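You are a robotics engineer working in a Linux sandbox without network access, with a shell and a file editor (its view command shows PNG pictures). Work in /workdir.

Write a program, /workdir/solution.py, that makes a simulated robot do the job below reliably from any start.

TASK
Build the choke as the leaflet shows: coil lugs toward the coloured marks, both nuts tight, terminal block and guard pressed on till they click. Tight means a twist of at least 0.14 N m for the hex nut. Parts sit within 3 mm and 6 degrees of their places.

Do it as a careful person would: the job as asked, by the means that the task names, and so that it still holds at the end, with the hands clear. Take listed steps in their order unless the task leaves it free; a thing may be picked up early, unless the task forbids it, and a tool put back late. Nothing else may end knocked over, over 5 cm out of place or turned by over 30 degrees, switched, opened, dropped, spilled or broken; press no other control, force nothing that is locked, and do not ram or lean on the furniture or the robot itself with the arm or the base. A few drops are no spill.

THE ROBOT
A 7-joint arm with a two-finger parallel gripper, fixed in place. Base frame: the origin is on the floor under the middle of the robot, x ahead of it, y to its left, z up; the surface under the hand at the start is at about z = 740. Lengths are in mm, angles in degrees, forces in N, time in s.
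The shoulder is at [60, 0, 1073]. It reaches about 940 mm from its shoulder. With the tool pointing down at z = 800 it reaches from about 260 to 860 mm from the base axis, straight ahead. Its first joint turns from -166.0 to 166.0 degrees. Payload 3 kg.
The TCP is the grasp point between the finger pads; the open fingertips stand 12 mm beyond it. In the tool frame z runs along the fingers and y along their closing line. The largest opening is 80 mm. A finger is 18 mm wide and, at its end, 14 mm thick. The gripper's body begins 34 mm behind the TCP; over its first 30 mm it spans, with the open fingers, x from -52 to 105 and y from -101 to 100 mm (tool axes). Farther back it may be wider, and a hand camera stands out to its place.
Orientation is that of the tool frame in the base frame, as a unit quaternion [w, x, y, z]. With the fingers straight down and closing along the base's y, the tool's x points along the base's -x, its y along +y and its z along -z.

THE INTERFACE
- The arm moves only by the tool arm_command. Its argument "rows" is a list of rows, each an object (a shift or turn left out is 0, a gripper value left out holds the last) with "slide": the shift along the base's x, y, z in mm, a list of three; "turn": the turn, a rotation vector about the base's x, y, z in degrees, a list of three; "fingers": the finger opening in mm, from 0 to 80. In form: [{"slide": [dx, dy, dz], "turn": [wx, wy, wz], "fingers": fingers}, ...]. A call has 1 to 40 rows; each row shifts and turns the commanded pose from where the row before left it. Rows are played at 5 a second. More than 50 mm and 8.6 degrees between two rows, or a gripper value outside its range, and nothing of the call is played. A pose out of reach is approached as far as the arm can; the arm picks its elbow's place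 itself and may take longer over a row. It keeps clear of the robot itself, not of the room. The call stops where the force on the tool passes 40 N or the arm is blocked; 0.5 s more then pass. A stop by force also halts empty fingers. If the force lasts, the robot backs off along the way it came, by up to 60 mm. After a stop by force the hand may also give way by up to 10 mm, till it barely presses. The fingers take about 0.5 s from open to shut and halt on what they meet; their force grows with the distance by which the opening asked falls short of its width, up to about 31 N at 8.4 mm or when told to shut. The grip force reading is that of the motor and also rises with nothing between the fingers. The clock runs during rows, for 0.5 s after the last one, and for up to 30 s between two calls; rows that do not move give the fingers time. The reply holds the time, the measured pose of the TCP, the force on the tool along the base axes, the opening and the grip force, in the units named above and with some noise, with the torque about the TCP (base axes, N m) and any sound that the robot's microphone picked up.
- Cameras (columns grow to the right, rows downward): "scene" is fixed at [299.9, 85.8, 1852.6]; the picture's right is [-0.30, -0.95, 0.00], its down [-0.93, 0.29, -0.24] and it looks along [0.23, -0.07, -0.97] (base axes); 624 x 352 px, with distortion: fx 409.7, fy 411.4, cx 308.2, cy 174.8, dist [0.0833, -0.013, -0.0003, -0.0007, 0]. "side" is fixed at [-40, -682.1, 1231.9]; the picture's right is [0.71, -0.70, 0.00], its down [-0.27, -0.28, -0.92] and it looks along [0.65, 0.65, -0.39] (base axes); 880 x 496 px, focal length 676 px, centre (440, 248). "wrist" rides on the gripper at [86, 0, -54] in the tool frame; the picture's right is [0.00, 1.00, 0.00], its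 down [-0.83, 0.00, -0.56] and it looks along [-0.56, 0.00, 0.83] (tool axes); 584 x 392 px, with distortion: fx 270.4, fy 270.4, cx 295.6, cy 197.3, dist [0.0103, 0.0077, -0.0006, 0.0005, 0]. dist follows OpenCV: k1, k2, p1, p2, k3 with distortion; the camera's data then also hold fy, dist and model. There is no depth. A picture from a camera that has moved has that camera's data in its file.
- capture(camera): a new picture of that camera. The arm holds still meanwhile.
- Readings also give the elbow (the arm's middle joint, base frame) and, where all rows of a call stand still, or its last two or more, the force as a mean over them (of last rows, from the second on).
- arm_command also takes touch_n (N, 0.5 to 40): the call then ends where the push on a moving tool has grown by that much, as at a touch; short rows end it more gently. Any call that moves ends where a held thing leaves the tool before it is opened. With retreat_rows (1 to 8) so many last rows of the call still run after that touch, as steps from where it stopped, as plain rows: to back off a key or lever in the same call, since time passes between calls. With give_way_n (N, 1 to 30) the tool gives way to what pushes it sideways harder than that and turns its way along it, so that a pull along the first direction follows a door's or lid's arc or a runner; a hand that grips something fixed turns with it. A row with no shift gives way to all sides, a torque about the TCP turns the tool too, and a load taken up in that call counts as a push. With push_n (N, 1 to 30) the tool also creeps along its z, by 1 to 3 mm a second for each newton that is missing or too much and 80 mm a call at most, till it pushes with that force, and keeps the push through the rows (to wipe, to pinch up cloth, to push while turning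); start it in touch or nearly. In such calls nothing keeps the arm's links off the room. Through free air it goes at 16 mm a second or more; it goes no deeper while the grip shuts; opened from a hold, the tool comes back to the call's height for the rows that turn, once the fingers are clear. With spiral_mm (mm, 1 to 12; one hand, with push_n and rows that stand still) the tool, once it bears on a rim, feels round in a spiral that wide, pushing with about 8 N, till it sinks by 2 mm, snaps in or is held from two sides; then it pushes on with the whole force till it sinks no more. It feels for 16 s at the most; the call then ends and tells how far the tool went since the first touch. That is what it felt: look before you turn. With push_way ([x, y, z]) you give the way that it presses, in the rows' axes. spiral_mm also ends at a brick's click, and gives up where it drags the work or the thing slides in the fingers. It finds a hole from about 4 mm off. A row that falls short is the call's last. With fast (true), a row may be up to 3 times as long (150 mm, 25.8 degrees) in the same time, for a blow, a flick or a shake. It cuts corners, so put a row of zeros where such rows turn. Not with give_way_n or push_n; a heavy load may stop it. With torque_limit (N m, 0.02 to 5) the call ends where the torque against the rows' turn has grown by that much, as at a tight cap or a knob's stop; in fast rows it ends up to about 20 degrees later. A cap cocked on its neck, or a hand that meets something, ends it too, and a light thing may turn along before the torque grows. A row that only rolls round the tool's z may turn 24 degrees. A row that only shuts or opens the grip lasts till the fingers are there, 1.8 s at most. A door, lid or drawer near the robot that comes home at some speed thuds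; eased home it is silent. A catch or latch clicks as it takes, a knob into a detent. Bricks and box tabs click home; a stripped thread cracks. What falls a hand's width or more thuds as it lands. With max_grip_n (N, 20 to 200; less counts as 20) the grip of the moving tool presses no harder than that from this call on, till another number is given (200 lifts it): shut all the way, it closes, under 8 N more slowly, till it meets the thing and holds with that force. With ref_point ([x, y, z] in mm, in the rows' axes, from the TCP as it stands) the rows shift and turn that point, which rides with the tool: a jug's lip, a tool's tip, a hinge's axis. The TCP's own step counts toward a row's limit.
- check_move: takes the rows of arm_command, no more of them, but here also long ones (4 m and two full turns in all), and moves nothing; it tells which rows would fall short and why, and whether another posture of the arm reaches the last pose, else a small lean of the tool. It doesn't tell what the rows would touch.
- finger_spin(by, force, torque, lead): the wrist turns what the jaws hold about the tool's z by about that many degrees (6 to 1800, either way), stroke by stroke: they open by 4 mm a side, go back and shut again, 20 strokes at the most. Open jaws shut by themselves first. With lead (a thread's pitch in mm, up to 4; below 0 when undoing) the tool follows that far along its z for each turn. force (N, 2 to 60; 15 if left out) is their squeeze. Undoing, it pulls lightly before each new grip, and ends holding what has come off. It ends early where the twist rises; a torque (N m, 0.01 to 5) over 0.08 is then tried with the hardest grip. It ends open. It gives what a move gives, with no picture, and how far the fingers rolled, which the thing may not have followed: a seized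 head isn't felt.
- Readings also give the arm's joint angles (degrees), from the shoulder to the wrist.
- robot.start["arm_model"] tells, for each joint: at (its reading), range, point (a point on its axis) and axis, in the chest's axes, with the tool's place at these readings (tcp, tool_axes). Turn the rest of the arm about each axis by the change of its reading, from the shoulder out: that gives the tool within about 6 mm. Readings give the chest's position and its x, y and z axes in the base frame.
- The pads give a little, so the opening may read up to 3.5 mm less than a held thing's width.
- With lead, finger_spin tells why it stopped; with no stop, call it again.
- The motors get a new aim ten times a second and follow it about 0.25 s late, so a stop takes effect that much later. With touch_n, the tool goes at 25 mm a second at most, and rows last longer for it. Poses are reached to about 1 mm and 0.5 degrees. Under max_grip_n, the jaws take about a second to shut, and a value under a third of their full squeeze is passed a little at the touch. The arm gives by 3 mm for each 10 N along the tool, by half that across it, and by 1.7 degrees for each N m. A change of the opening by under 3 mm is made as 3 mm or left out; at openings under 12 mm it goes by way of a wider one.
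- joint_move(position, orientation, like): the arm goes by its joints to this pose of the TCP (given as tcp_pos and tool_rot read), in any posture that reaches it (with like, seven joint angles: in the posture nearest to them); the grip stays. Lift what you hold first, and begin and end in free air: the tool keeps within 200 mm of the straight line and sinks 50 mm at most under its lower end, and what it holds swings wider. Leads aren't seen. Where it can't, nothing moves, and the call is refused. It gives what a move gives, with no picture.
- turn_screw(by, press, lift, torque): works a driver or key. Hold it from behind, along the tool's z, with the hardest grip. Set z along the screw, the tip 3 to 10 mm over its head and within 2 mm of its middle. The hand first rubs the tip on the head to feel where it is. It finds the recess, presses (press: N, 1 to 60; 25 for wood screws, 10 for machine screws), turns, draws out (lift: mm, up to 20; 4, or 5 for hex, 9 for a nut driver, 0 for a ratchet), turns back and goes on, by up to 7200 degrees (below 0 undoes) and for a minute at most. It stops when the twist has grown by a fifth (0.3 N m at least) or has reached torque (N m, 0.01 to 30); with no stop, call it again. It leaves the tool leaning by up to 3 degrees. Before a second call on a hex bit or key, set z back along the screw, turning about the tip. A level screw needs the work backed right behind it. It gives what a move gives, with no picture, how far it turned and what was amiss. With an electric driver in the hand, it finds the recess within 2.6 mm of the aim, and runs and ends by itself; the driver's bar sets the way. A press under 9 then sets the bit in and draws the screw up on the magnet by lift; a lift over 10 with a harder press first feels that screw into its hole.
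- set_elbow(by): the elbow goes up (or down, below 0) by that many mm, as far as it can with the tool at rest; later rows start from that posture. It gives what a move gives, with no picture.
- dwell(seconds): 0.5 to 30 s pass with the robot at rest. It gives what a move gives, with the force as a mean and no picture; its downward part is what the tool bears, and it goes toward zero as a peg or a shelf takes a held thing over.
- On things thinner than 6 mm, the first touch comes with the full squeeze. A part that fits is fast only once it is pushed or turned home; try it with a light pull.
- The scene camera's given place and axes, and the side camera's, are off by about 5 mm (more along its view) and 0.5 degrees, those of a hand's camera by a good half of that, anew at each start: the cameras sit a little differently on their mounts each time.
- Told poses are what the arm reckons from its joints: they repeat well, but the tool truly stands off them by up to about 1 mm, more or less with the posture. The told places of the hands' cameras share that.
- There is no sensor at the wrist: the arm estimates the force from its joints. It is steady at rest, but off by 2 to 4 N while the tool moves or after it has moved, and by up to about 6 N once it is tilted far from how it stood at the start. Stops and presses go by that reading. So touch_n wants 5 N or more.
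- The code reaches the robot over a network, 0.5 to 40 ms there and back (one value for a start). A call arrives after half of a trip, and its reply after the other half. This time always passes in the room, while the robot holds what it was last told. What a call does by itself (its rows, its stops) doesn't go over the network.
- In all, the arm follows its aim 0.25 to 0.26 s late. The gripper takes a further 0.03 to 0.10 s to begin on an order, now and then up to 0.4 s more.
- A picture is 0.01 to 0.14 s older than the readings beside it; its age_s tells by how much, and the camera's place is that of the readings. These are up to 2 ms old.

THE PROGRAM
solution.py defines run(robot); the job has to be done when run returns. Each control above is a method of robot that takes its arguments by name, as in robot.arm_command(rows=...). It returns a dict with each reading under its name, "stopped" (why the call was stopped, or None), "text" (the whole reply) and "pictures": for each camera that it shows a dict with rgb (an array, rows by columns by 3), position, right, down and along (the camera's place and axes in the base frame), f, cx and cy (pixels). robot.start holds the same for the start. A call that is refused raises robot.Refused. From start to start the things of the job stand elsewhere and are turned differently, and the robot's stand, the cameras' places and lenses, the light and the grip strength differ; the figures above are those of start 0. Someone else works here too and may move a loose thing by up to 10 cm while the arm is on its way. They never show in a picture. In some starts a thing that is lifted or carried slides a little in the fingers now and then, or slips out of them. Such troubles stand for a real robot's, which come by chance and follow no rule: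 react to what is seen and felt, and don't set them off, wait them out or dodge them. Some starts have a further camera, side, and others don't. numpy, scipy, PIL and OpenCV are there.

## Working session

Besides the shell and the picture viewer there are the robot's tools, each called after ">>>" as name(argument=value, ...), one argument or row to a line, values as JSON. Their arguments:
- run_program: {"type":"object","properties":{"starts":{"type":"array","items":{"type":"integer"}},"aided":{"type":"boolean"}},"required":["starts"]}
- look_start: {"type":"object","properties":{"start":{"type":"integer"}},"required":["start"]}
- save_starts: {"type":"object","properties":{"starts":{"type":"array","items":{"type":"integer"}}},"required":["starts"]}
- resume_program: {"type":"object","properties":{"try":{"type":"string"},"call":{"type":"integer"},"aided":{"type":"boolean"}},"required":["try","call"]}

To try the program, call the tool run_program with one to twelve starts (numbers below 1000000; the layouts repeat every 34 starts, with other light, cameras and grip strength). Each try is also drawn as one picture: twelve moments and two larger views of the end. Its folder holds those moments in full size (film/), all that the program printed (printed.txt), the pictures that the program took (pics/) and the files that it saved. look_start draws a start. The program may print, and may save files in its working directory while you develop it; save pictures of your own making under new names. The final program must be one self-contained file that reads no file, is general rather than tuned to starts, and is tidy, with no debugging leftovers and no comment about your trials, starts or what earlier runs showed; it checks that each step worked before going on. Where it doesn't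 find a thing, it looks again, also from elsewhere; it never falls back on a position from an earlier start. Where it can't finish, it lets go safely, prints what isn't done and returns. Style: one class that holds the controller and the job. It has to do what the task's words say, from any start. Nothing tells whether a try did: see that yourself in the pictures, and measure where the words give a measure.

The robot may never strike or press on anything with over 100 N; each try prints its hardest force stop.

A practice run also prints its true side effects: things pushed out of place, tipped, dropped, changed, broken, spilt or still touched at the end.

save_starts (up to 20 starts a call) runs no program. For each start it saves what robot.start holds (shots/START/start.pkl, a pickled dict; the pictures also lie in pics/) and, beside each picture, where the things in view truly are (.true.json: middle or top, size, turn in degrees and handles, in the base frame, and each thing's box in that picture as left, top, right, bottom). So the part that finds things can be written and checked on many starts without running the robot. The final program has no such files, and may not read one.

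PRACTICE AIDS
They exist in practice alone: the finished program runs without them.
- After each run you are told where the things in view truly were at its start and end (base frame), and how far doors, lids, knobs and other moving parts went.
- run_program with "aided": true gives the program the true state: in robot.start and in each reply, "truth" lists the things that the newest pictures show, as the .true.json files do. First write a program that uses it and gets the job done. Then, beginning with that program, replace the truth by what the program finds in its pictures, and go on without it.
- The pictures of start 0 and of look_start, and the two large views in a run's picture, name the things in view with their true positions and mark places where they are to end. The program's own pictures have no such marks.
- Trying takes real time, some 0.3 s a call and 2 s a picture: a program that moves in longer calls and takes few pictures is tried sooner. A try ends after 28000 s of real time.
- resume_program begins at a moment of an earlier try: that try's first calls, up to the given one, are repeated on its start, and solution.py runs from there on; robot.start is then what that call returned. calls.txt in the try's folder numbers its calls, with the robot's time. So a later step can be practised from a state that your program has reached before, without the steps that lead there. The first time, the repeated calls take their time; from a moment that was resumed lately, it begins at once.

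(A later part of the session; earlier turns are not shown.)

```bash
cd /workdir && sed -n 1,430p src/f_control.py
```

```text
# ---------------------------------------------------------------- the controller and the job

TOUCH = 8.  # N
STANDOFF = 55.
BERTH, NARROW_BERTH = 5., .8  # the most room that the fingers leave round anything: as a rule, and where there is no other way
FAR_OUT = 780.  # from the shoulder's axis
LEAST_PAD_AREA = 35.  # square mm
ALL_LEANS = (0, *(side * lean for lean in (10, 18, 25, 32, 39, 46, 55, 62, 69) for side in (-1, 1)))


class ChokeBuilder:
    """Moves the robot, keeps track of what is where, and does the job.

    A method raises RuntimeError where something goes wrong that another attempt may mend.
    """

    def __init__(self, robot):
        self.robot = robot
        self.arm = make_arm(robot.start)
        self.read(robot.start)
        self.aim = self.tool
        self.mount = np.eye(4)
        self.grey = np.array([130., 127., 121.])
        self.bench = 740.
        self.boards = []
        self.things = []
        self.lost = []
        self.doubted = []
        self.barred = []
        self.sweeps = self.setbacks = 0
        self.widest_berth = BERTH
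        self.core = None
        self.built = {}
        self.done = set()
        self.held = self.grasp = self.width = None
        self.clicked = False

    # ------------------------------------------------------------ moving

    def read(self, reply):
        w, x, y, z = reply['tool_rot']
        self.tool = pose(Rotation.from_quat([x, y, z, w]).as_matrix(), reply['tcp_pos'])
        self.opening = reply['gripper_width']
        self.reply = reply

    def follow(self, path, opening=None, **options):
        """Plays a list of tool poses, one a row.  Tells whether the call ran to its end."""
        for first in range(0, len(path), 40):
            part = path[first:first + 40]
            steps = [step_between(a, b) for a, b in zip([self.aim] + part, part)]
            rows = [{'slide': s[:3].tolist(), 'turn': s[3:].tolist()} for s in steps]
            if opening is not None:
                rows[0]['fingers'] = float(np.clip(opening, 0, 80))
            self.read(self.robot.arm_command(rows=rows, **options))
            ended = not self.reply['stopped'] and np.linalg.norm(step_between(self.tool, part[-1])) < 6
            self.aim = part[-1] if ended else self.stopping_place([self.aim] + part)
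            self.note_stop(ended)
            self.check_hold()
            if not ended:
                return False
        return True

    def stopping_place(self, path):
        """The commanded pose after a stop: the point of the path that is next to the tool."""
        fine = [path[0]] + [T for a, b in zip(path, path[1:]) for T in self.line(a, b, .4, .4)]
        nearest = min(fine, key=lambda T: gap(T, self.tool) + 30 * np.abs(T - self.tool)[:3, :3].max())
        return nearest if np.linalg.norm(step_between(nearest, self.tool)) < 3 else self.tool

    @staticmethod
    def line(A, B, stride=25., degrees=6.):
        step = step_between(A, B)
        count = int(max(np.linalg.norm(step[:3]) / stride, np.linalg.norm(step[3:]) / degrees)) + 1
        return [stepped(A, step * k / count) for k in range(1, count + 1)]

    def move(self, goal, stride=20., **options):
        return self.follow(self.line(self.aim, goal, stride), **options)

    def rise(self, height, stride=20., **options):
        return self.move(shift(z=height) @ self.aim, stride, **options)

    def set_fingers(self, opening):
        self.follow([self.aim], opening)

    def grip(self, width):
        """Shuts the fingers, again if a jolt halts them.  Tells whether they squeeze something of about that width."""
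        any(self.follow([self.aim], 0) for _ in range(3))
        self.note('grip', self.opening, self.reply['grasp_force'])
        return -1.9 < self.opening - width < 1.4 and self.reply['grasp_force'] > 10

    def settle(self, goal):
        """Comes down to a pose as exactly as the friction in the joints lets it."""
        end = goal
        for attempt in range(8):
            start = shift(z=3) @ end
            if not self.follow(self.line(self.aim, start, 15) + [start] + self.line(start, end, 2)):
                raise RuntimeError('the hand met something on its way')
            error = step_between(self.tool, goal)
            self.note('settle', error)
            if max(np.linalg.norm(error[:2]), abs(error[5]) * self.held.shape.radius / 80) < .3 + attempt / 30:
                break
            end = stepped(end, .7 * error)
        self.aim = self.tool

    def arc(self, a, b):
        """Poses from one set of polar values to another, starting and ending gently."""
        rough = [from_polar(self.arm, a + (b - a) * k / 8) for k in range(9)]
        steps = np.array([step_between(A, B) for A, B in zip(rough, rough[1:])])
        stride, degrees = (36, 7) if self.held else (46, 8)
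        length = 8 * max(np.linalg.norm(steps[:, :3], axis=1).max() / stride,
                         np.linalg.norm(steps[:, 3:], axis=1).max() / degrees)
        if length < .01:
            return []
        count = int(length) + 3
        speeds = np.minimum(1, np.minimum(np.arange(1, count + 1), np.arange(count, 0, -1)) / 3)
        if speeds.sum() < length:
            speeds = np.insert(speeds, count // 2, 1.)
        return [from_polar(self.arm, a + (b - a) * k) for k in np.cumsum(speeds) / speeds.sum()]

    def way_room(self, T, openings):
        return min(self.room(T, opening, carrying=True) for opening in openings)

    def route(self, start, goal, openings):
        """The lowest way up, across and down to a pose that is clear at each of some openings; or None."""
        a, b = polar(self.arm, start), polar(self.arm, goal)
        lowest = max(a[2], b[2])
        if gap(start, goal) > 70:
            lowest = max(lowest, self.bench + (110 if self.held else 85))
        for radius, lift in [(radius, lift) for radius in (1000, 620, 480) for lift in (0, 30, 60, 100, 150, 220)]:
            stops = [np.r_[v[0], min(v[1], r), lowest + lift, v[3:]]
                     for v, r in ((a, 1000), (a, radius), (b, radius), (b, 1000))]
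            across = [T for u, v in zip(stops, stops[1:]) for T in self.arc(u, v)]
            path = self.arc(a, stops[0]) + across + self.arc(stops[-1], b) or [goal]
            if all(self.way_room(T, openings) > 8 for T in across) and self.reaches(path[1:] + [goal]).min() > -3:
                return path
        return None

    def mend_posture(self):
        """Brings the arm back to its usual posture, elbow up, if it has drifted from it and there is room."""
        now, usual = np.array(self.reply['joint angles']), postures(self.arm, [self.aim])[0][0]
        if abs(now - usual)[2] > 25 and usual[3] < self.arm.range[3, 1] - 2:
            turns, places = forward(self.arm, np.linspace(now, usual, 7))[:2]
            if all(self.room(pose(R, p), self.opening, carrying=True) > 20 for R, p in zip(turns, places)):
                x, y, z, w = Rotation.from_matrix(self.aim[:3, :3]).as_quat()
                with suppress(self.robot.Refused):
                    self.read(self.robot.joint_move(position=self.aim[:3, 3].tolist(), orientation=[w, x, y, z],
                                                    like=usual.tolist()))
                self.note('posture', now.round(), np.round(self.reply['joint angles']), step_between(self.aim, self.tool), self.reply['stopped'])
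                self.aim = self.stopping_place([self.aim])
                self.check_hold()

    def low_way(self, goal):
        """The first stretch of the way to a higher pose, for as far as the held part can be carried low."""
        a, b = polar(self.arm, self.aim), polar(self.arm, goal)
        for share in np.linspace(1, .2, 9) if self.held and b[2] > a[2] + 20 else ():
            path = self.arc(a, np.r_[a[:2] + share * (b - a)[:2], a[2], b[3:]])
            if path and all(self.room(T, self.opening, carrying=True) > 12 for T in path[::-1]) \
                    and self.reaches(path).min() > 0 and self.route(path[-1], goal, [self.opening]):
                return path
        return []

    def paced(self, path, openings):
        """A path with more rows where it passes close to something, so that the hand goes slowly there."""
        rooms = [self.way_room(T, openings) for T in [self.aim] + path]
        return [T for A, B, a, b in zip([self.aim] + path, path, rooms, rooms[1:])
                for T in self.line(A, B, max(10, 2 * min(a, b)), 8.5)]

    def travel(self, goal, opening=None):
        self.mend_posture()
        low, openings = self.low_way(goal), {round(w) for w in (self.opening, opening) if w is not None}
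        path = self.route(low[-1] if low else self.aim, goal, openings)
        if path is None:
            raise RuntimeError('there is no clear way for the arm')
        if not self.follow(self.paced(low + path, openings) + [goal], opening):
            self.barred.append(goal)
            raise RuntimeError('the arm was stopped on its way')

    # ------------------------------------------------------------ what the hand can do where

    @property
    def ground(self):
        """What a loose part may lie on."""
        plate = [thing('plate', self.core.pose, PLATE, margin=self.core.margin)] if self.core else []
        return [thing('bench', shift(z=self.bench), BENCH, margin=.6)] + self.boards + plate

    def others(self, *but):
        return [o for o in self.things if o is not self.held and not any(o is b for b in but)]

    def loose(self):
        return [o for o in self.others() if o.kind in PARTS and not o.seated]

    def room(self, T, opening, but=None, carrying=False, things=None):
        """The room that the hand has at pose T, beyond what it should leave around everything."""
        jaws = fingers(round(opening))
        least = 30.
        for other in self.ground + self.others() if things is None else things:
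            least = min(least, clearance(PALM, T, other.shape, other.pose) - max(other.margin, 2.5))
            if other is not but:
                least = min(least, clearance(jaws, T, other.shape, other.pose) - min(other.margin, self.widest_berth))
            if carrying and self.held:
                least = min(least, clearance(self.held.shape, T @ inv(self.grasp), other.shape, other.pose))
            if least < -12:
                break
        return least

    def free_above(self, T, opening, but=None, things=None):
        """Whether the hand can come straight down to pose T, and has not been stopped there before."""
        if any(gap(T, B) < 15 and np.linalg.norm(step_between(T, B)[3:]) < 14 for B in self.barred[-4:]):
            return False
        return all(self.room(shift(z=h) @ T, opening, but, things=things) > -.2
                   for h in np.arange(0, max(self.bench + STUD_TOP + 25 - T[2, 3], 1), 11))

    def reaches(self, poses, but=None):
        """For each pose, the degrees that the joints have to spare; below 0 if the arm can't be there."""
        joints, spare = postures(self.arm, poses)
        balls = forearms(self.arm, joints).reshape(-1, 3)
        for other in self.ground + self.others(but):
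            local = apply(inv(other.pose), balls)
            hit = ((local > other.shape.low - FOREARM_RADIUS) & (local < other.shape.high + FOREARM_RADIUS)).all(1)
            if hit.any():
                hit[hit] = outside(other.shape, local[hit]) < FOREARM_RADIUS
                spare[hit.reshape(len(spare), -1).any(1)] = -10.
        return spare

    def grasps(self, part, leans):
        """The ways to take a part as it lies, the cheapest first.  G is the tool's pose in the part's frame."""
        spec, down = KINDS[part.kind], -upward(part)
        found = []
        for line, width, at in spec.grips:
            on_top = (np.abs(at) > spec.half).any()
            if abs(part.pose[2, :3] @ line) > .45 or abs(down @ line) > .1 or on_top and at @ down >= 0:
                continue
            floor = np.abs(spec.half * down).sum() * (-1 if on_top else 1)
            for y in (line, -line):
                for lean in leans:
                    z = rotation(y * lean) @ down
                    G = pose(np.array([np.cross(y, z), y, z]).T, at - PAD_MIDDLE * z)
                    beyond = (apply(G, fingers(round(width)).corners) @ down).max() - floor
                    short = 2 if floor > 5 and not (lean and part.kind == 'nut') else .7
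                    G = shift(*-down * max(0, beyond + short)) @ G
                    if apply(part.pose @ G, PALM.corners)[:, 2].min() > self.bench:
                        found.append(SimpleNamespace(G=G, width=width, lean=lean, on_top=on_top,
                                                     cost=abs(lean) / 10 + 5 * on_top))
        ends = [T for g in found for T in (part.pose @ g.G, part.pose @ g.G @ shift(z=-STANDOFF),
                                           shift(z=STANDOFF) @ part.pose @ g.G)]
        spare = self.reaches(ends, but=part).reshape(-1, 3).min(1) if found else []
        for g, degrees in zip(found, spare):
            g.cost += max(0, 14 - degrees) / 4
        return sorted((g for g, degrees in zip(found, spare) if degrees > 3), key=lambda g: g.cost)

    def fit_fingers(self, part, g):
        """Draws a grasp back till the fingers clear the ground, and picks the opening.

        Adds to the grasp's cost, and tells whether it can be used.
        """
        near = [o for o in self.ground + self.others() if gap(o.pose, part.pose) < o.shape.radius + 320]
        back = unit(part.pose[2, :3] - g.G[:3, 1] * (part.pose[2, :3] @ g.G[:3, 1]))
        for slack in (14, 9, 5):
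            opening, G = min(g.width + slack, 80), g.G
            for _ in range(3):
                short = -min(clearance(fingers(round(opening)), part.pose @ G, o.shape, o.pose) - o.margin
                             for o in self.ground)
                G = shift(*back * max(short, 0)) @ G
            covered = pad_area(part.kind, G)
            T = part.pose @ G
            if ((covered > LEAST_PAD_AREA or g.on_top)
                    and all(self.room(T @ shift(z=-h), opening, part, things=near) > -.2 for h in (0, 4, 8, 13, 20, 30, 42))
                    and all(self.free_above(T @ shift(z=-h), opening, part, near) for h in (0, STANDOFF))):
                tight = 4 - self.room(T, opening, part, things=[o for o in near if o.margin > 1])
                g.G, g.opening = G, opening
                g.cost += (14 - slack) / 6 + max(0, 105 - covered) / 25 + max(0, tight) / 4
                return True
        return False

    def way_on(self, step, G, opening, but=None):
        """How to bring a part that is held as G onto the core: (cost, which like pose, height to let go at), or None."""
        seat, spec = self.core.pose @ step.seat, KINDS[step.kind]
        to_rim = step.rim - step.seat[2, 3] + spec.half[2]
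        if any(clearance(spec.shape, shift(z=h) @ seat, o.shape, o.pose) < 0
               for o in self.loose() if o is not but for h in np.arange(0, to_rim + 30, 6)):
            return None
        sinking = np.linspace(to_rim - 4, 0, int(to_rim / 3))
        lifts = {'collar': sinking, 'coil': sinking, 'yoke': (2, 0), 'nut': [THREAD_START]}.get(step.kind, [0])
        built = [self.core] + list(self.built.values())
        ways = []
        for S in spec.alike:
            T = seat @ S @ G
            if T[2, 2] > -.8:
                continue
            lift = None
            for h in lifts:
                if (self.room(shift(z=h) @ T, opening, things=built) < 0
                        or self.room(shift(z=h) @ T, opening, things=self.others(but, *built)) < 0):
                    break
                lift = h
            if lift is not None:
                spare = self.reaches([shift(z=lift) @ T, shift(z=160 - step.seat[2, 3] + spec.half[2]) @ T], but).min()
                if spare > 3:
                    ways.append((lift / 15 + max(0, (70 if step.kind == 'nut' else 14) - spare) / 12, S, lift))
        return min(ways, key=lambda way: way[0], default=None)

    def leans_for(self, step):
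        """The leans with which a part may be held for its step.  Small and pressed ones lean only if the arm has to."""
        upright = from_polar(self.arm, [*polar(self.arm, self.core.pose @ step.seat @ DOWN)[:3], 0, 0, 0])
        return ALL_LEANS[:5] if step.kind in ('collar', 'coil', 'yoke') or self.reaches([upright])[0] < 5 else (0,)

    def plan_direct(self, part, step):
        """The best grasp with which the part can go straight onto the core, or None."""
        if flips_needed(part.kind, upward(part)):
            return None
        best = None
        for g in self.grasps(part, self.leans_for(step)):
            if best and g.cost >= best.cost:
                break
            if g.width == KINDS[part.kind].grips[0][1] and self.fit_fingers(part, g):
                way = self.way_on(step, g.G, g.width + 8, but=part)
                if way:
                    g.cost += way[0]
                    best = g if best is None or g.cost < best.cost else best
        return best

    def free_spots(self, part):
        """Places on the boards, away from the bench's edge, to set a part down; the roomiest and handiest first."""
        spots = np.array([apply(board.pose, (x, y * np.sign(board.pose[:2, 1] @ board.pose[:2, 3]), BOARD_TOP))
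                          for board in self.boards for x in range(-105, 106, 30) for y in range(-30, 91, 30)])
        if not self.boards:
            return []
        clutter = np.concatenate([apply(o.pose, o.shape.frame[::4]) for o in self.others(part)])
        free = np.linalg.norm(spots[:, None, :2] - clutter[:, :2], axis=2).min(1)
        radius = np.linalg.norm(spots[:, :2] - self.arm.points[0, :2], axis=1)
        cost = np.maximum(0, 140 - free) + np.abs(radius - 560) / 4 + np.linalg.norm(spots - part.pose[:3, 3], axis=1) / 20
        chosen = []
        for spot in spots[np.argsort(cost)]:
            if len(chosen) < 12 and all(np.linalg.norm(spot - other) > 50 for other in chosen):
                chosen.append(spot)
        return chosen

    def plan_set_down(self, part, G, opening, up, tipped, step=None):
        """The tool's pose for letting a part, held as G, go on a board so that it comes to lie with an axis up.

        tipped: the direction in the part that points up as it is let go.  With a step, the part has to be of use there.
        """
        rests = [turn('z', yaw) @ pose(rotation(swing(tipped, UP))) for yaw in range(0, 360, 20)]
        body, jaws, palm = (apply(rests[0] @ T, shape.corners)[:, 2].min() for T, shape in
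                            ((np.eye(4), part.shape), (G, fingers(round(opening))), (G, PALM)))
        height = max(-body, .8 - jaws, 4 - palm)
        if height + body > 4:
            return None
        trials = 0
        for spot in self.free_spots(part):
            poses = [shift(*spot + height * UP) @ R for R in rests]
            spare = np.minimum(*(self.reaches([P @ G @ shift(z=-d) for P in poses], part) for d in (0, 50)))
            turned = [abs(polar(self.arm, P @ G)[3] - polar(self.arm, part.pose @ G)[3]) for P in poses]
            for k in np.argsort(np.array(turned) / 10 - np.minimum(spare, 30)):
                lying = shift(*spot) @ pose(rotation(swing(poses[k][:3, :3] @ up, UP)) @ poses[k][:3, :3])
                lying = shift(z=spot[2] - apply(lying, part.shape.corners)[:, 2].min()) @ lying
                if (spare[k] > 5 and ground_level(self.ground, apply(lying, 1.1 * part.shape.corners)).min() > spot[2] - 1
                        and all(clearance(part.shape, lying, o.shape, o.pose) > 18 for o in self.others(part))
                        and self.room(poses[k] @ G, opening, things=self.others(part)) > 3
                        and all(self.free_above(poses[k] @ G @ shift(z=-d), opening, things=self.others(part)) for d in (0, 45))):
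                    if step is None or self.supposing(part, lying, lambda: self.plan_use(part, step)):
                        return poses[k] @ G
                    trials += 1
                    if trials == 12:
                        return None
        return None

    @staticmethod
    def supposing(part, lying, plan):
        """What a function would plan if a part lay in a certain pose."""
        now, part.pose = part.pose, lying
        result = plan()
        part.pose = now
        return result

    def plan_use(self, part, step):
        return self.plan_move(part, step) if flips_needed(part.kind, upward(part)) else self.plan_direct(part, step)

    def plan_move(self, part, step=None):
        """A grasp, and a pose to let go at, that bring a part onto free ground and more nearly upright; or None."""
        now = upward(part)
        flips = flips_needed(part.kind, now)
        options = []
        for g in self.grasps(part, ALL_LEANS):
            if not flips:
                options.append((g.cost, g, now, now))
            for up in (side * np.cross(now, g.G[:3, 1]) for side in (-1, 1)):
                if flips_needed(part.kind, up) < flips:
                    for tilt in {'nut': (25, 33), 'coil': (0, 15, 28)}.get(part.kind, (0,)):
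                        tipped = rotation(unit(np.cross(up, now)) * tilt) @ up
                        lean = angle(g.G[:3, 2], -tipped)
                        options.append((max(abs(g.lean), lean) / 10 + tilt / 20, g, up, tipped))
        usable = ((g, up, tipped) for _, g, up, tipped in sorted(options, key=lambda option: option[0])
                  if angle(g.G[:3, 2], -tipped) < 75 and (hasattr(g, 'opening') or self.fit_fingers(part, g)))
        for g, g.up, tipped in islice(usable, 12):
            g.release = self.plan_set_down(part, g.G, g.width + 8, g.up, tipped, step)
            if g.release is not None:
                return g
        return None

    def slid(self, part, motion):
        """Where a part comes to lie after a level motion; None if it would meet a board's edge or another thing."""
        near = [(o, min(4, clearance(part.shape, part.pose, o.shape, o.pose) - 1.5)) for o in self.others(part)]
        count = int(np.abs(apply(motion(1) @ part.pose, part.shape.corners) - apply(part.pose, part.shape.corners)).max() / 3)
        T = part.pose
        for k in range(count + 1):
            T = motion(1 / (count + 1)) @ T
            points = apply(T, part.shape.frame)
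            levels = ground_level(self.ground, points, 3)
            if (levels > points[:, 2] + 4).any() or any(clearance(part.shape, T, o.shape, o.pose, 5) < least
                                                        for o, least in near):
                return None
            if np.ptp(levels) > 1 or (points[:, 2] - levels).min() > 2:
                T = lay_down(part.shape, T, self.ground)
        return lay_down(part.shape, lay_down(part.shape, T, self.ground), self.ground)

    def pushes(self, part, at, motion):
        """Poses of the shut fingers just behind a point of a part, for pushing it through a motion."""
        ahead = unit(apply(motion(.01), at) - at)
        points = apply(part.pose, part.shape.frame)
        points = points[np.abs((points - at) @ np.cross(UP, ahead)) < 16]
        depth = (points - at) @ ahead
        behind, top = at + ahead * depth.min(), points[depth < depth.min() + 6, 2].max()
        poses = []
        for lean in (0, -15, 15, -30, 30):
            for a in (0, 180, 90, 270):
                R = turn('z', heading(ahead) + a) @ DOWN @ turn('y', lean)
                tips = apply(R, np.concatenate(fingers(0).solids[:2]))
                low = lowest_point(tips)
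                T = shift(*behind - low - ahead * (((tips - low) @ ahead).max() + 4)) @ R
```

```bash
cd /workdir && cat src/b_parts.py
```

```text
# ---------------------------------------------------------------- the parts and the hand

LIMB_X = {'yellow': -62., 'green': 0., 'red': 62.}
STUD_X, STUD_TOP, LIMB_TOP, PIN_TOP = 105., 137., 90., 99.
THREAD_PITCH, THREAD_START = 1.25, 7.6  # a nut slides freely till it is so far over its seat
TIGHT = .18  # N m, with a reserve
BOARD_TOP = 8.


def core_shape():
    """The origin lies on the bench under the middle limb; the marks are on the side of -y."""
    solids = [prism(rect(0, 0, 250, 90), 0, 5.8), prism(rect(0, 0, 146, 24), 6, 27.5)]
    solids += [prism(rect(0, side * 13.4, 166, 2.8), 6, 24.5) for side in (-1, 1)]
    lines, posts = loop(rect(0, 0, 248.5, 88.7), 5.8), []
    for x in LIMB_X.values():
        solids.append(prism(rect(x, 0, 22, 24), 27.5, LIMB_TOP - .6))
        lines += cage(solids[-1]) + loop(rect(x, -37, 36, 14.9), 5.8)
    for side in (-1, 1):
        solids += [prism(ngon(side * STUD_X, 0, 4), 6, STUD_TOP - .3), prism(ngon(side * 62, 0, 3), 89, PIN_TOP - .6)]
        lines += loop(ngon(side * STUD_X, 0, 3.1, 10), STUD_TOP - .3) + loop(ngon(side * 62, 0, 2.9), PIN_TOP - .6)
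        posts += [(side * STUD_X, 0, 3.9, 16, STUD_TOP - 4), (side * 62, 0, 3, LIMB_TOP + 1, PIN_TOP - 2)]
    return make_shape(solids, lines, posts)


def collar_shape():
    walls = [rect(side * 18.3, 0, 13.4, 52) for side in (-1, 1)] + [rect(0, side * 19.3, 50, 13.4) for side in (-1, 1)]
    lines = cage(prism(rect(0, 0, 50, 52), -3.9, 3.9)) + cage(prism(rect(0, 0, 23, 25), -3.9, 3.9))
    return make_shape([prism(wall, -4, 4) for wall in walls], lines, spacing=2.5)


def coil_shape(end=1):
    """The lugs stand out toward -y, under the top flange.  end: the flange that is in full view."""
    flange = rect(0, 0, 48.2, 50.2)
    lugs = [rect(side * 12, -29, 7.2, 10) for side in (-1, 1)]
    solids = [prism(flange, 21.5, 23), prism(flange, -23, -21.5), prism(rect(0, 0, 45, 47), -21.5, 21.5)]
    lines = loop(flange, 23 * end) + loop(rect(0, 0, 22.7, 24.7), 23 * end) + loop(flange, -22 * end)
    lines += [edge for lug in lugs for edge in loop(lug, 18.1 + end / 2)]
    return make_shape(solids + [prism(lug, 17.6, 18.6) for lug in lugs], lines, spacing=2.5,
                      underside=coil_shape(-1) if end > 0 else None)


def yoke_shape():
    body = prism(rect(0, 0, 145.6, 23.7), -10.9, 10.9)
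    holes = [edge for x in (-62, 62) for z in (-11, 11) for edge in loop(ngon(x, 0, 3.6, 12), z)]
    return make_shape([body], cage(body) + holes)


def bar_shape():
    body = prism(rect(0, 0, 235.5, 23.6), -4, 4)
    pegs = [ngon(x, 0, 3, 10) for x in (-28, 28)]
    lines = cage(body) + [edge for peg in pegs for z in (4.1, 10) for edge in loop(peg, z)]
    lines += [edge for x in (-28, 28) for edge in loop(ngon(x, 0, 2.1, 10), 11)]
    lines += [edge for x in (-STUD_X, STUD_X) for z in (-4, 4) for edge in loop(ngon(x, 0, 4.75, 16), z)]
    return make_shape([body] + [prism(peg, 4, 10) for peg in pegs], lines, [(x, 0, 3, 5, 9) for x in (-28, 28)])


def nut_shape():
    """Two of its flats face along y."""
    body = prism(ngon(0, 0, 7.5, 6), -6, 6)
    bore = ngon(0, 0, 4.2, 16)
    return make_shape([body], cage(body) + loop(bore, -6) + loop(bore, 6), spacing=1.6)


def block_shape():
    solids = [prism(rect(0, 0, 90, 32), -7, 7)] + [prism(rect(x, 0, 3, 25.8), 7, 17) for x in (-40, -13.5, 13.5, 40)]
    lines = [edge for s in solids for edge in cage(s)]
    for x in (-27, 0, 27):
        lines += loop(rect(x, 0, 12.4, 24.3), 8.4)
        solids += [prism(ngon(x, y, 4.2), 7, 12) for y in (-6, 6)]
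    return make_shape(solids, lines)


def guard_shape():
    return make_shape([prism(rect(0, 0, 89.9, 33), -7.4, 7.4)])


def board_shape(length):
    return make_shape([prism(rect(0, 0, length, 270), 0, BOARD_TOP)], loop(rect(0, 0, length, 270), BOARD_TOP), spacing=8.)


def spanner_shape():
    """The spanner on its two rests."""
    shank, ring = np.array([(-60, -7), (60, -4.5), (60, 4.5), (-60, 7)]), ngon(75, 0, 10.5, 12)
    rests = [prism(rect(x, 0, 7, 49), 0, 12) for x in (-40, 40)]
    solids = [prism(shank, 12, 18), prism(ring, 12, 19), prism(ngon(-77, 0, 16), 0, 22)]
    lines = loop(shank, 18)[::2] + loop(ring, 19) + loop(ngon(75, 0, 7, 12), 19)
    return make_shape(rests + solids, lines + [edge for rest in rests for edge in cage(rest)])


def leaflet_shape():
    """The leaflet leans back, toward +y, from the line of its foot."""
    sheet = apply(turn('x', -30), prism(rect(0, 2, 420, 4), 0, 324)) + 3 * UP
    foot = prism(rect(0, 90, 420, 180), 0, 3)
    return make_shape([sheet, foot], [(sheet[a], sheet[b]) for a, b in ((0, 1), (0, 4), (1, 5))], spacing=8.)


def turns(axis, count):
    return [turn(axis, k * 360 / count) for k in range(count)]


def both_ways_up(poses):
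    return poses + [T @ turn('x', 180) for T in poses]


X, Y, Z, MIDDLE = (1, 0, 0), (0, 1, 0), (0, 0, 1), (0, 0, 0)
ONE_WAY, TWO_WAYS, FOUR_WAYS = [np.eye(4)], turns('z', 2), both_ways_up(turns('z', 2))
ON_SIDE, ON_END, UPSIDE_DOWN = ('x', 90), ('y', 90), ('x', 180)


def kind(shape, size, alike, paint, grips=(), count=1, lies=(), near=ONE_WAY):
    """size: of its main body; alike: the turns that leave it the same; paint: the least share of each colour on it;
    grips: (closing line, width, where); lies: the turns, other than upright, in which it can lie still;
    near: the turns after which it looks nearly the same."""
    return SimpleNamespace(shape=shape, half=np.array(size) / 2, alike=alike, paint=paint, count=count, near=near,
                           lies=[np.eye(4)] + [turn(*lie) for lie in lies],
                           grips=[(np.array(line, float), width, np.array(at, float)) for line, width, at in grips])


KINDS = {
    'core': kind(core_shape(), (250, 90, 0), ONE_WAY, {}, near=TWO_WAYS),
    'long board': kind(board_shape(330), (330, 270, 0), TWO_WAYS, {'pale': .6}),
    'short board': kind(board_shape(300), (300, 270, 0), TWO_WAYS, {'pale': .6}),
    'leaflet': kind(leaflet_shape(), (420, 180, 0), ONE_WAY, {'cream': .4}),
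    'spanner': kind(spanner_shape(), (172, 50, 0), ONE_WAY, {'grey': .4}, near=TWO_WAYS),
    'coil': kind(coil_shape(), (48, 50, 46), ONE_WAY, {'cream': .15},
                 [(Y, 59, (x, -4.5, 17)) for x in (-9, 9)] + [(X, 48, (0, 0, 14))],  # a finger would jam between the lugs
                 3, [ON_SIDE], both_ways_up(turns('z', 4))),
    'collar': kind(collar_shape(), (50, 52, 8), FOUR_WAYS, {'brown': .6}, [(Y, 52, MIDDLE), (X, 50, MIDDLE)],
                   6, near=turns('z', 4)[:2]),
    'bar': kind(bar_shape(), (236, 24, 8), TWO_WAYS, {'grey': .4}, [(Y, 24, MIDDLE), (X, 62, (0, 0, 7))],  # or by its pegs
                lies=[ON_SIDE, UPSIDE_DOWN]),
    'yoke': kind(yoke_shape(), (146, 24, 22), FOUR_WAYS, {'grey': .4}, [(Y, 24, MIDDLE), (Z, 22, MIDDLE)],
                 lies=[ON_SIDE, ON_END]),
    'block': kind(block_shape(), (90, 32, 14), TWO_WAYS, {'black': .25}, [(Y, 32, MIDDLE)],
                  lies=[ON_SIDE, ON_END, UPSIDE_DOWN]),
    'guard': kind(guard_shape(), (90, 33, 15), TWO_WAYS, {'brown': .6}, [(Y, 33, MIDDLE)], lies=[ON_SIDE, ON_END]),
    'nut': kind(nut_shape(), (14, 14, 12), both_ways_up(turns('z', 6)), {'grey': .3},
                [(T[:3, axis], width, MIDDLE) for axis, width in ((1, 13), (0, 15)) for T in turns('z', 6)[:3]],
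                2, [ON_SIDE]),
}
PARTS = [name for name, spec in KINDS.items() if spec.grips]
FURNITURE = ['long board', 'short board', 'leaflet', 'spanner']
BENCH = make_shape([prism(rect(0, 0, 4000, 4000), -30, 0)], spacing=4000)
PLATE = make_shape(KINDS['core'].shape.solids[:1], spacing=8.)
WINDING = np.concatenate([along_lines(loop(rect(0, 0, 47.3, 49.5), z), 6)[0] for z in (-12, -4, 4)])
MARK = along_lines(loop(rect(0, -37, 26, 8), 6.8), 4)[0]
HUES = {'yellow': -80., 'green': -145., 'red': -5.}


def step(name, kind, seat, rim, on='core', colour=None):
    """seat: the part's place in the core's frame; rim: the height at which it meets what guides it there."""
    return SimpleNamespace(name=name, kind=kind, seat=shift(*seat), rim=rim, on=on, colour=colour)


STEPS = (
    [step(f'lower collar at the {c} mark', 'collar', (x, 0, 32), LIMB_TOP) for c, x in LIMB_X.items()]
    + [step(f'{c} coil', 'coil', (x, 0, 59), LIMB_TOP, colour=c) for c, x in LIMB_X.items()]
    + [step(f'upper collar at the {c} mark', 'collar', (x, 0, 86), LIMB_TOP) for c, x in LIMB_X.items()]
    + [step('iron yoke', 'yoke', (0, 0, 101), PIN_TOP), step('clamp bar', 'bar', (0, 0, 116), STUD_TOP)]
    + [step(f'nut at the {c} end', 'nut', (x, 0, 126.7), STUD_TOP) for c, x in (('yellow', -STUD_X), ('red', STUD_X))]
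    + [step('terminal block', 'block', (0, 0, 127), 127., on='bar'),
       step('terminal guard', 'guard', (0, 0, 141.5), 144., on='block')])

DOWN = turn('y', 180)
FINGERTIP, PAD_MIDDLE = 12., 3.
CAMERA = shift(85.4, 0, -54.4) @ turn('y', -34.27) @ turn('z', 90)
PALM = make_shape([
    taper((-34, -17, 17, -101, 100), (-62, -24, 24, -104, 102)),
    taper((-62, -24, 24, -104, 102), (-100, -31, 31, -104, 102)),
    taper((-43, -52, -24, -22, 22), (-88, -52, -24, -22, 22)),
    apply(CAMERA, prism(rect(0, 0, 26, 26), -25, 0)),
    taper((-61, 78, 90, -6, 6), (-85, 18, 30, -6, 6)),
    taper((-100, -46, 46, -90, 50), (-160, -46, 46, -90, 50)),
    prism(ngon(0, 0, 56), -285, -160)], spacing=8.)


@lru_cache(maxsize=None)
def fingers(opening):
    pieces = (taper((FINGERTIP, -9, 9, 0, 14), (-7, -9, 9, 0, 15)),
              taper((-7, -9, 9, 6, 15), (-26, -10.5, 10.5, 17, 26.5)),
              taper((-26, -10.5, 10.5, 17, 26.5), (-34, -10.5, 10.5, 0, 26.5)))
    return make_shape([(piece + (0, opening / 2, 0)) * (1, side, 1) for piece in pieces for side in (-1, 1)])


def pad_area(kind, G):
    """How much of a finger's pad bears on a part, with the tool at pose G in the part's frame."""
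    pad = [(x, 0, z) for x in np.linspace(-8, 8, 9) for z in np.linspace(-5, 11.5, 12)]
    return 2.8 * (np.abs(apply(G, pad)) <= KINDS[kind].half).all(1).sum()


def thing(kind, T, shape=None, margin=3.):
    """Something in the room.

    margin: the room that the hand leaves around it; views: close pictures of it; height: of a nut over its seat.
    """
    return SimpleNamespace(kind=kind, pose=T, shape=shape or KINDS[kind].shape, margin=margin, colour=None,
                           seated=False, views=[], height=None)
```

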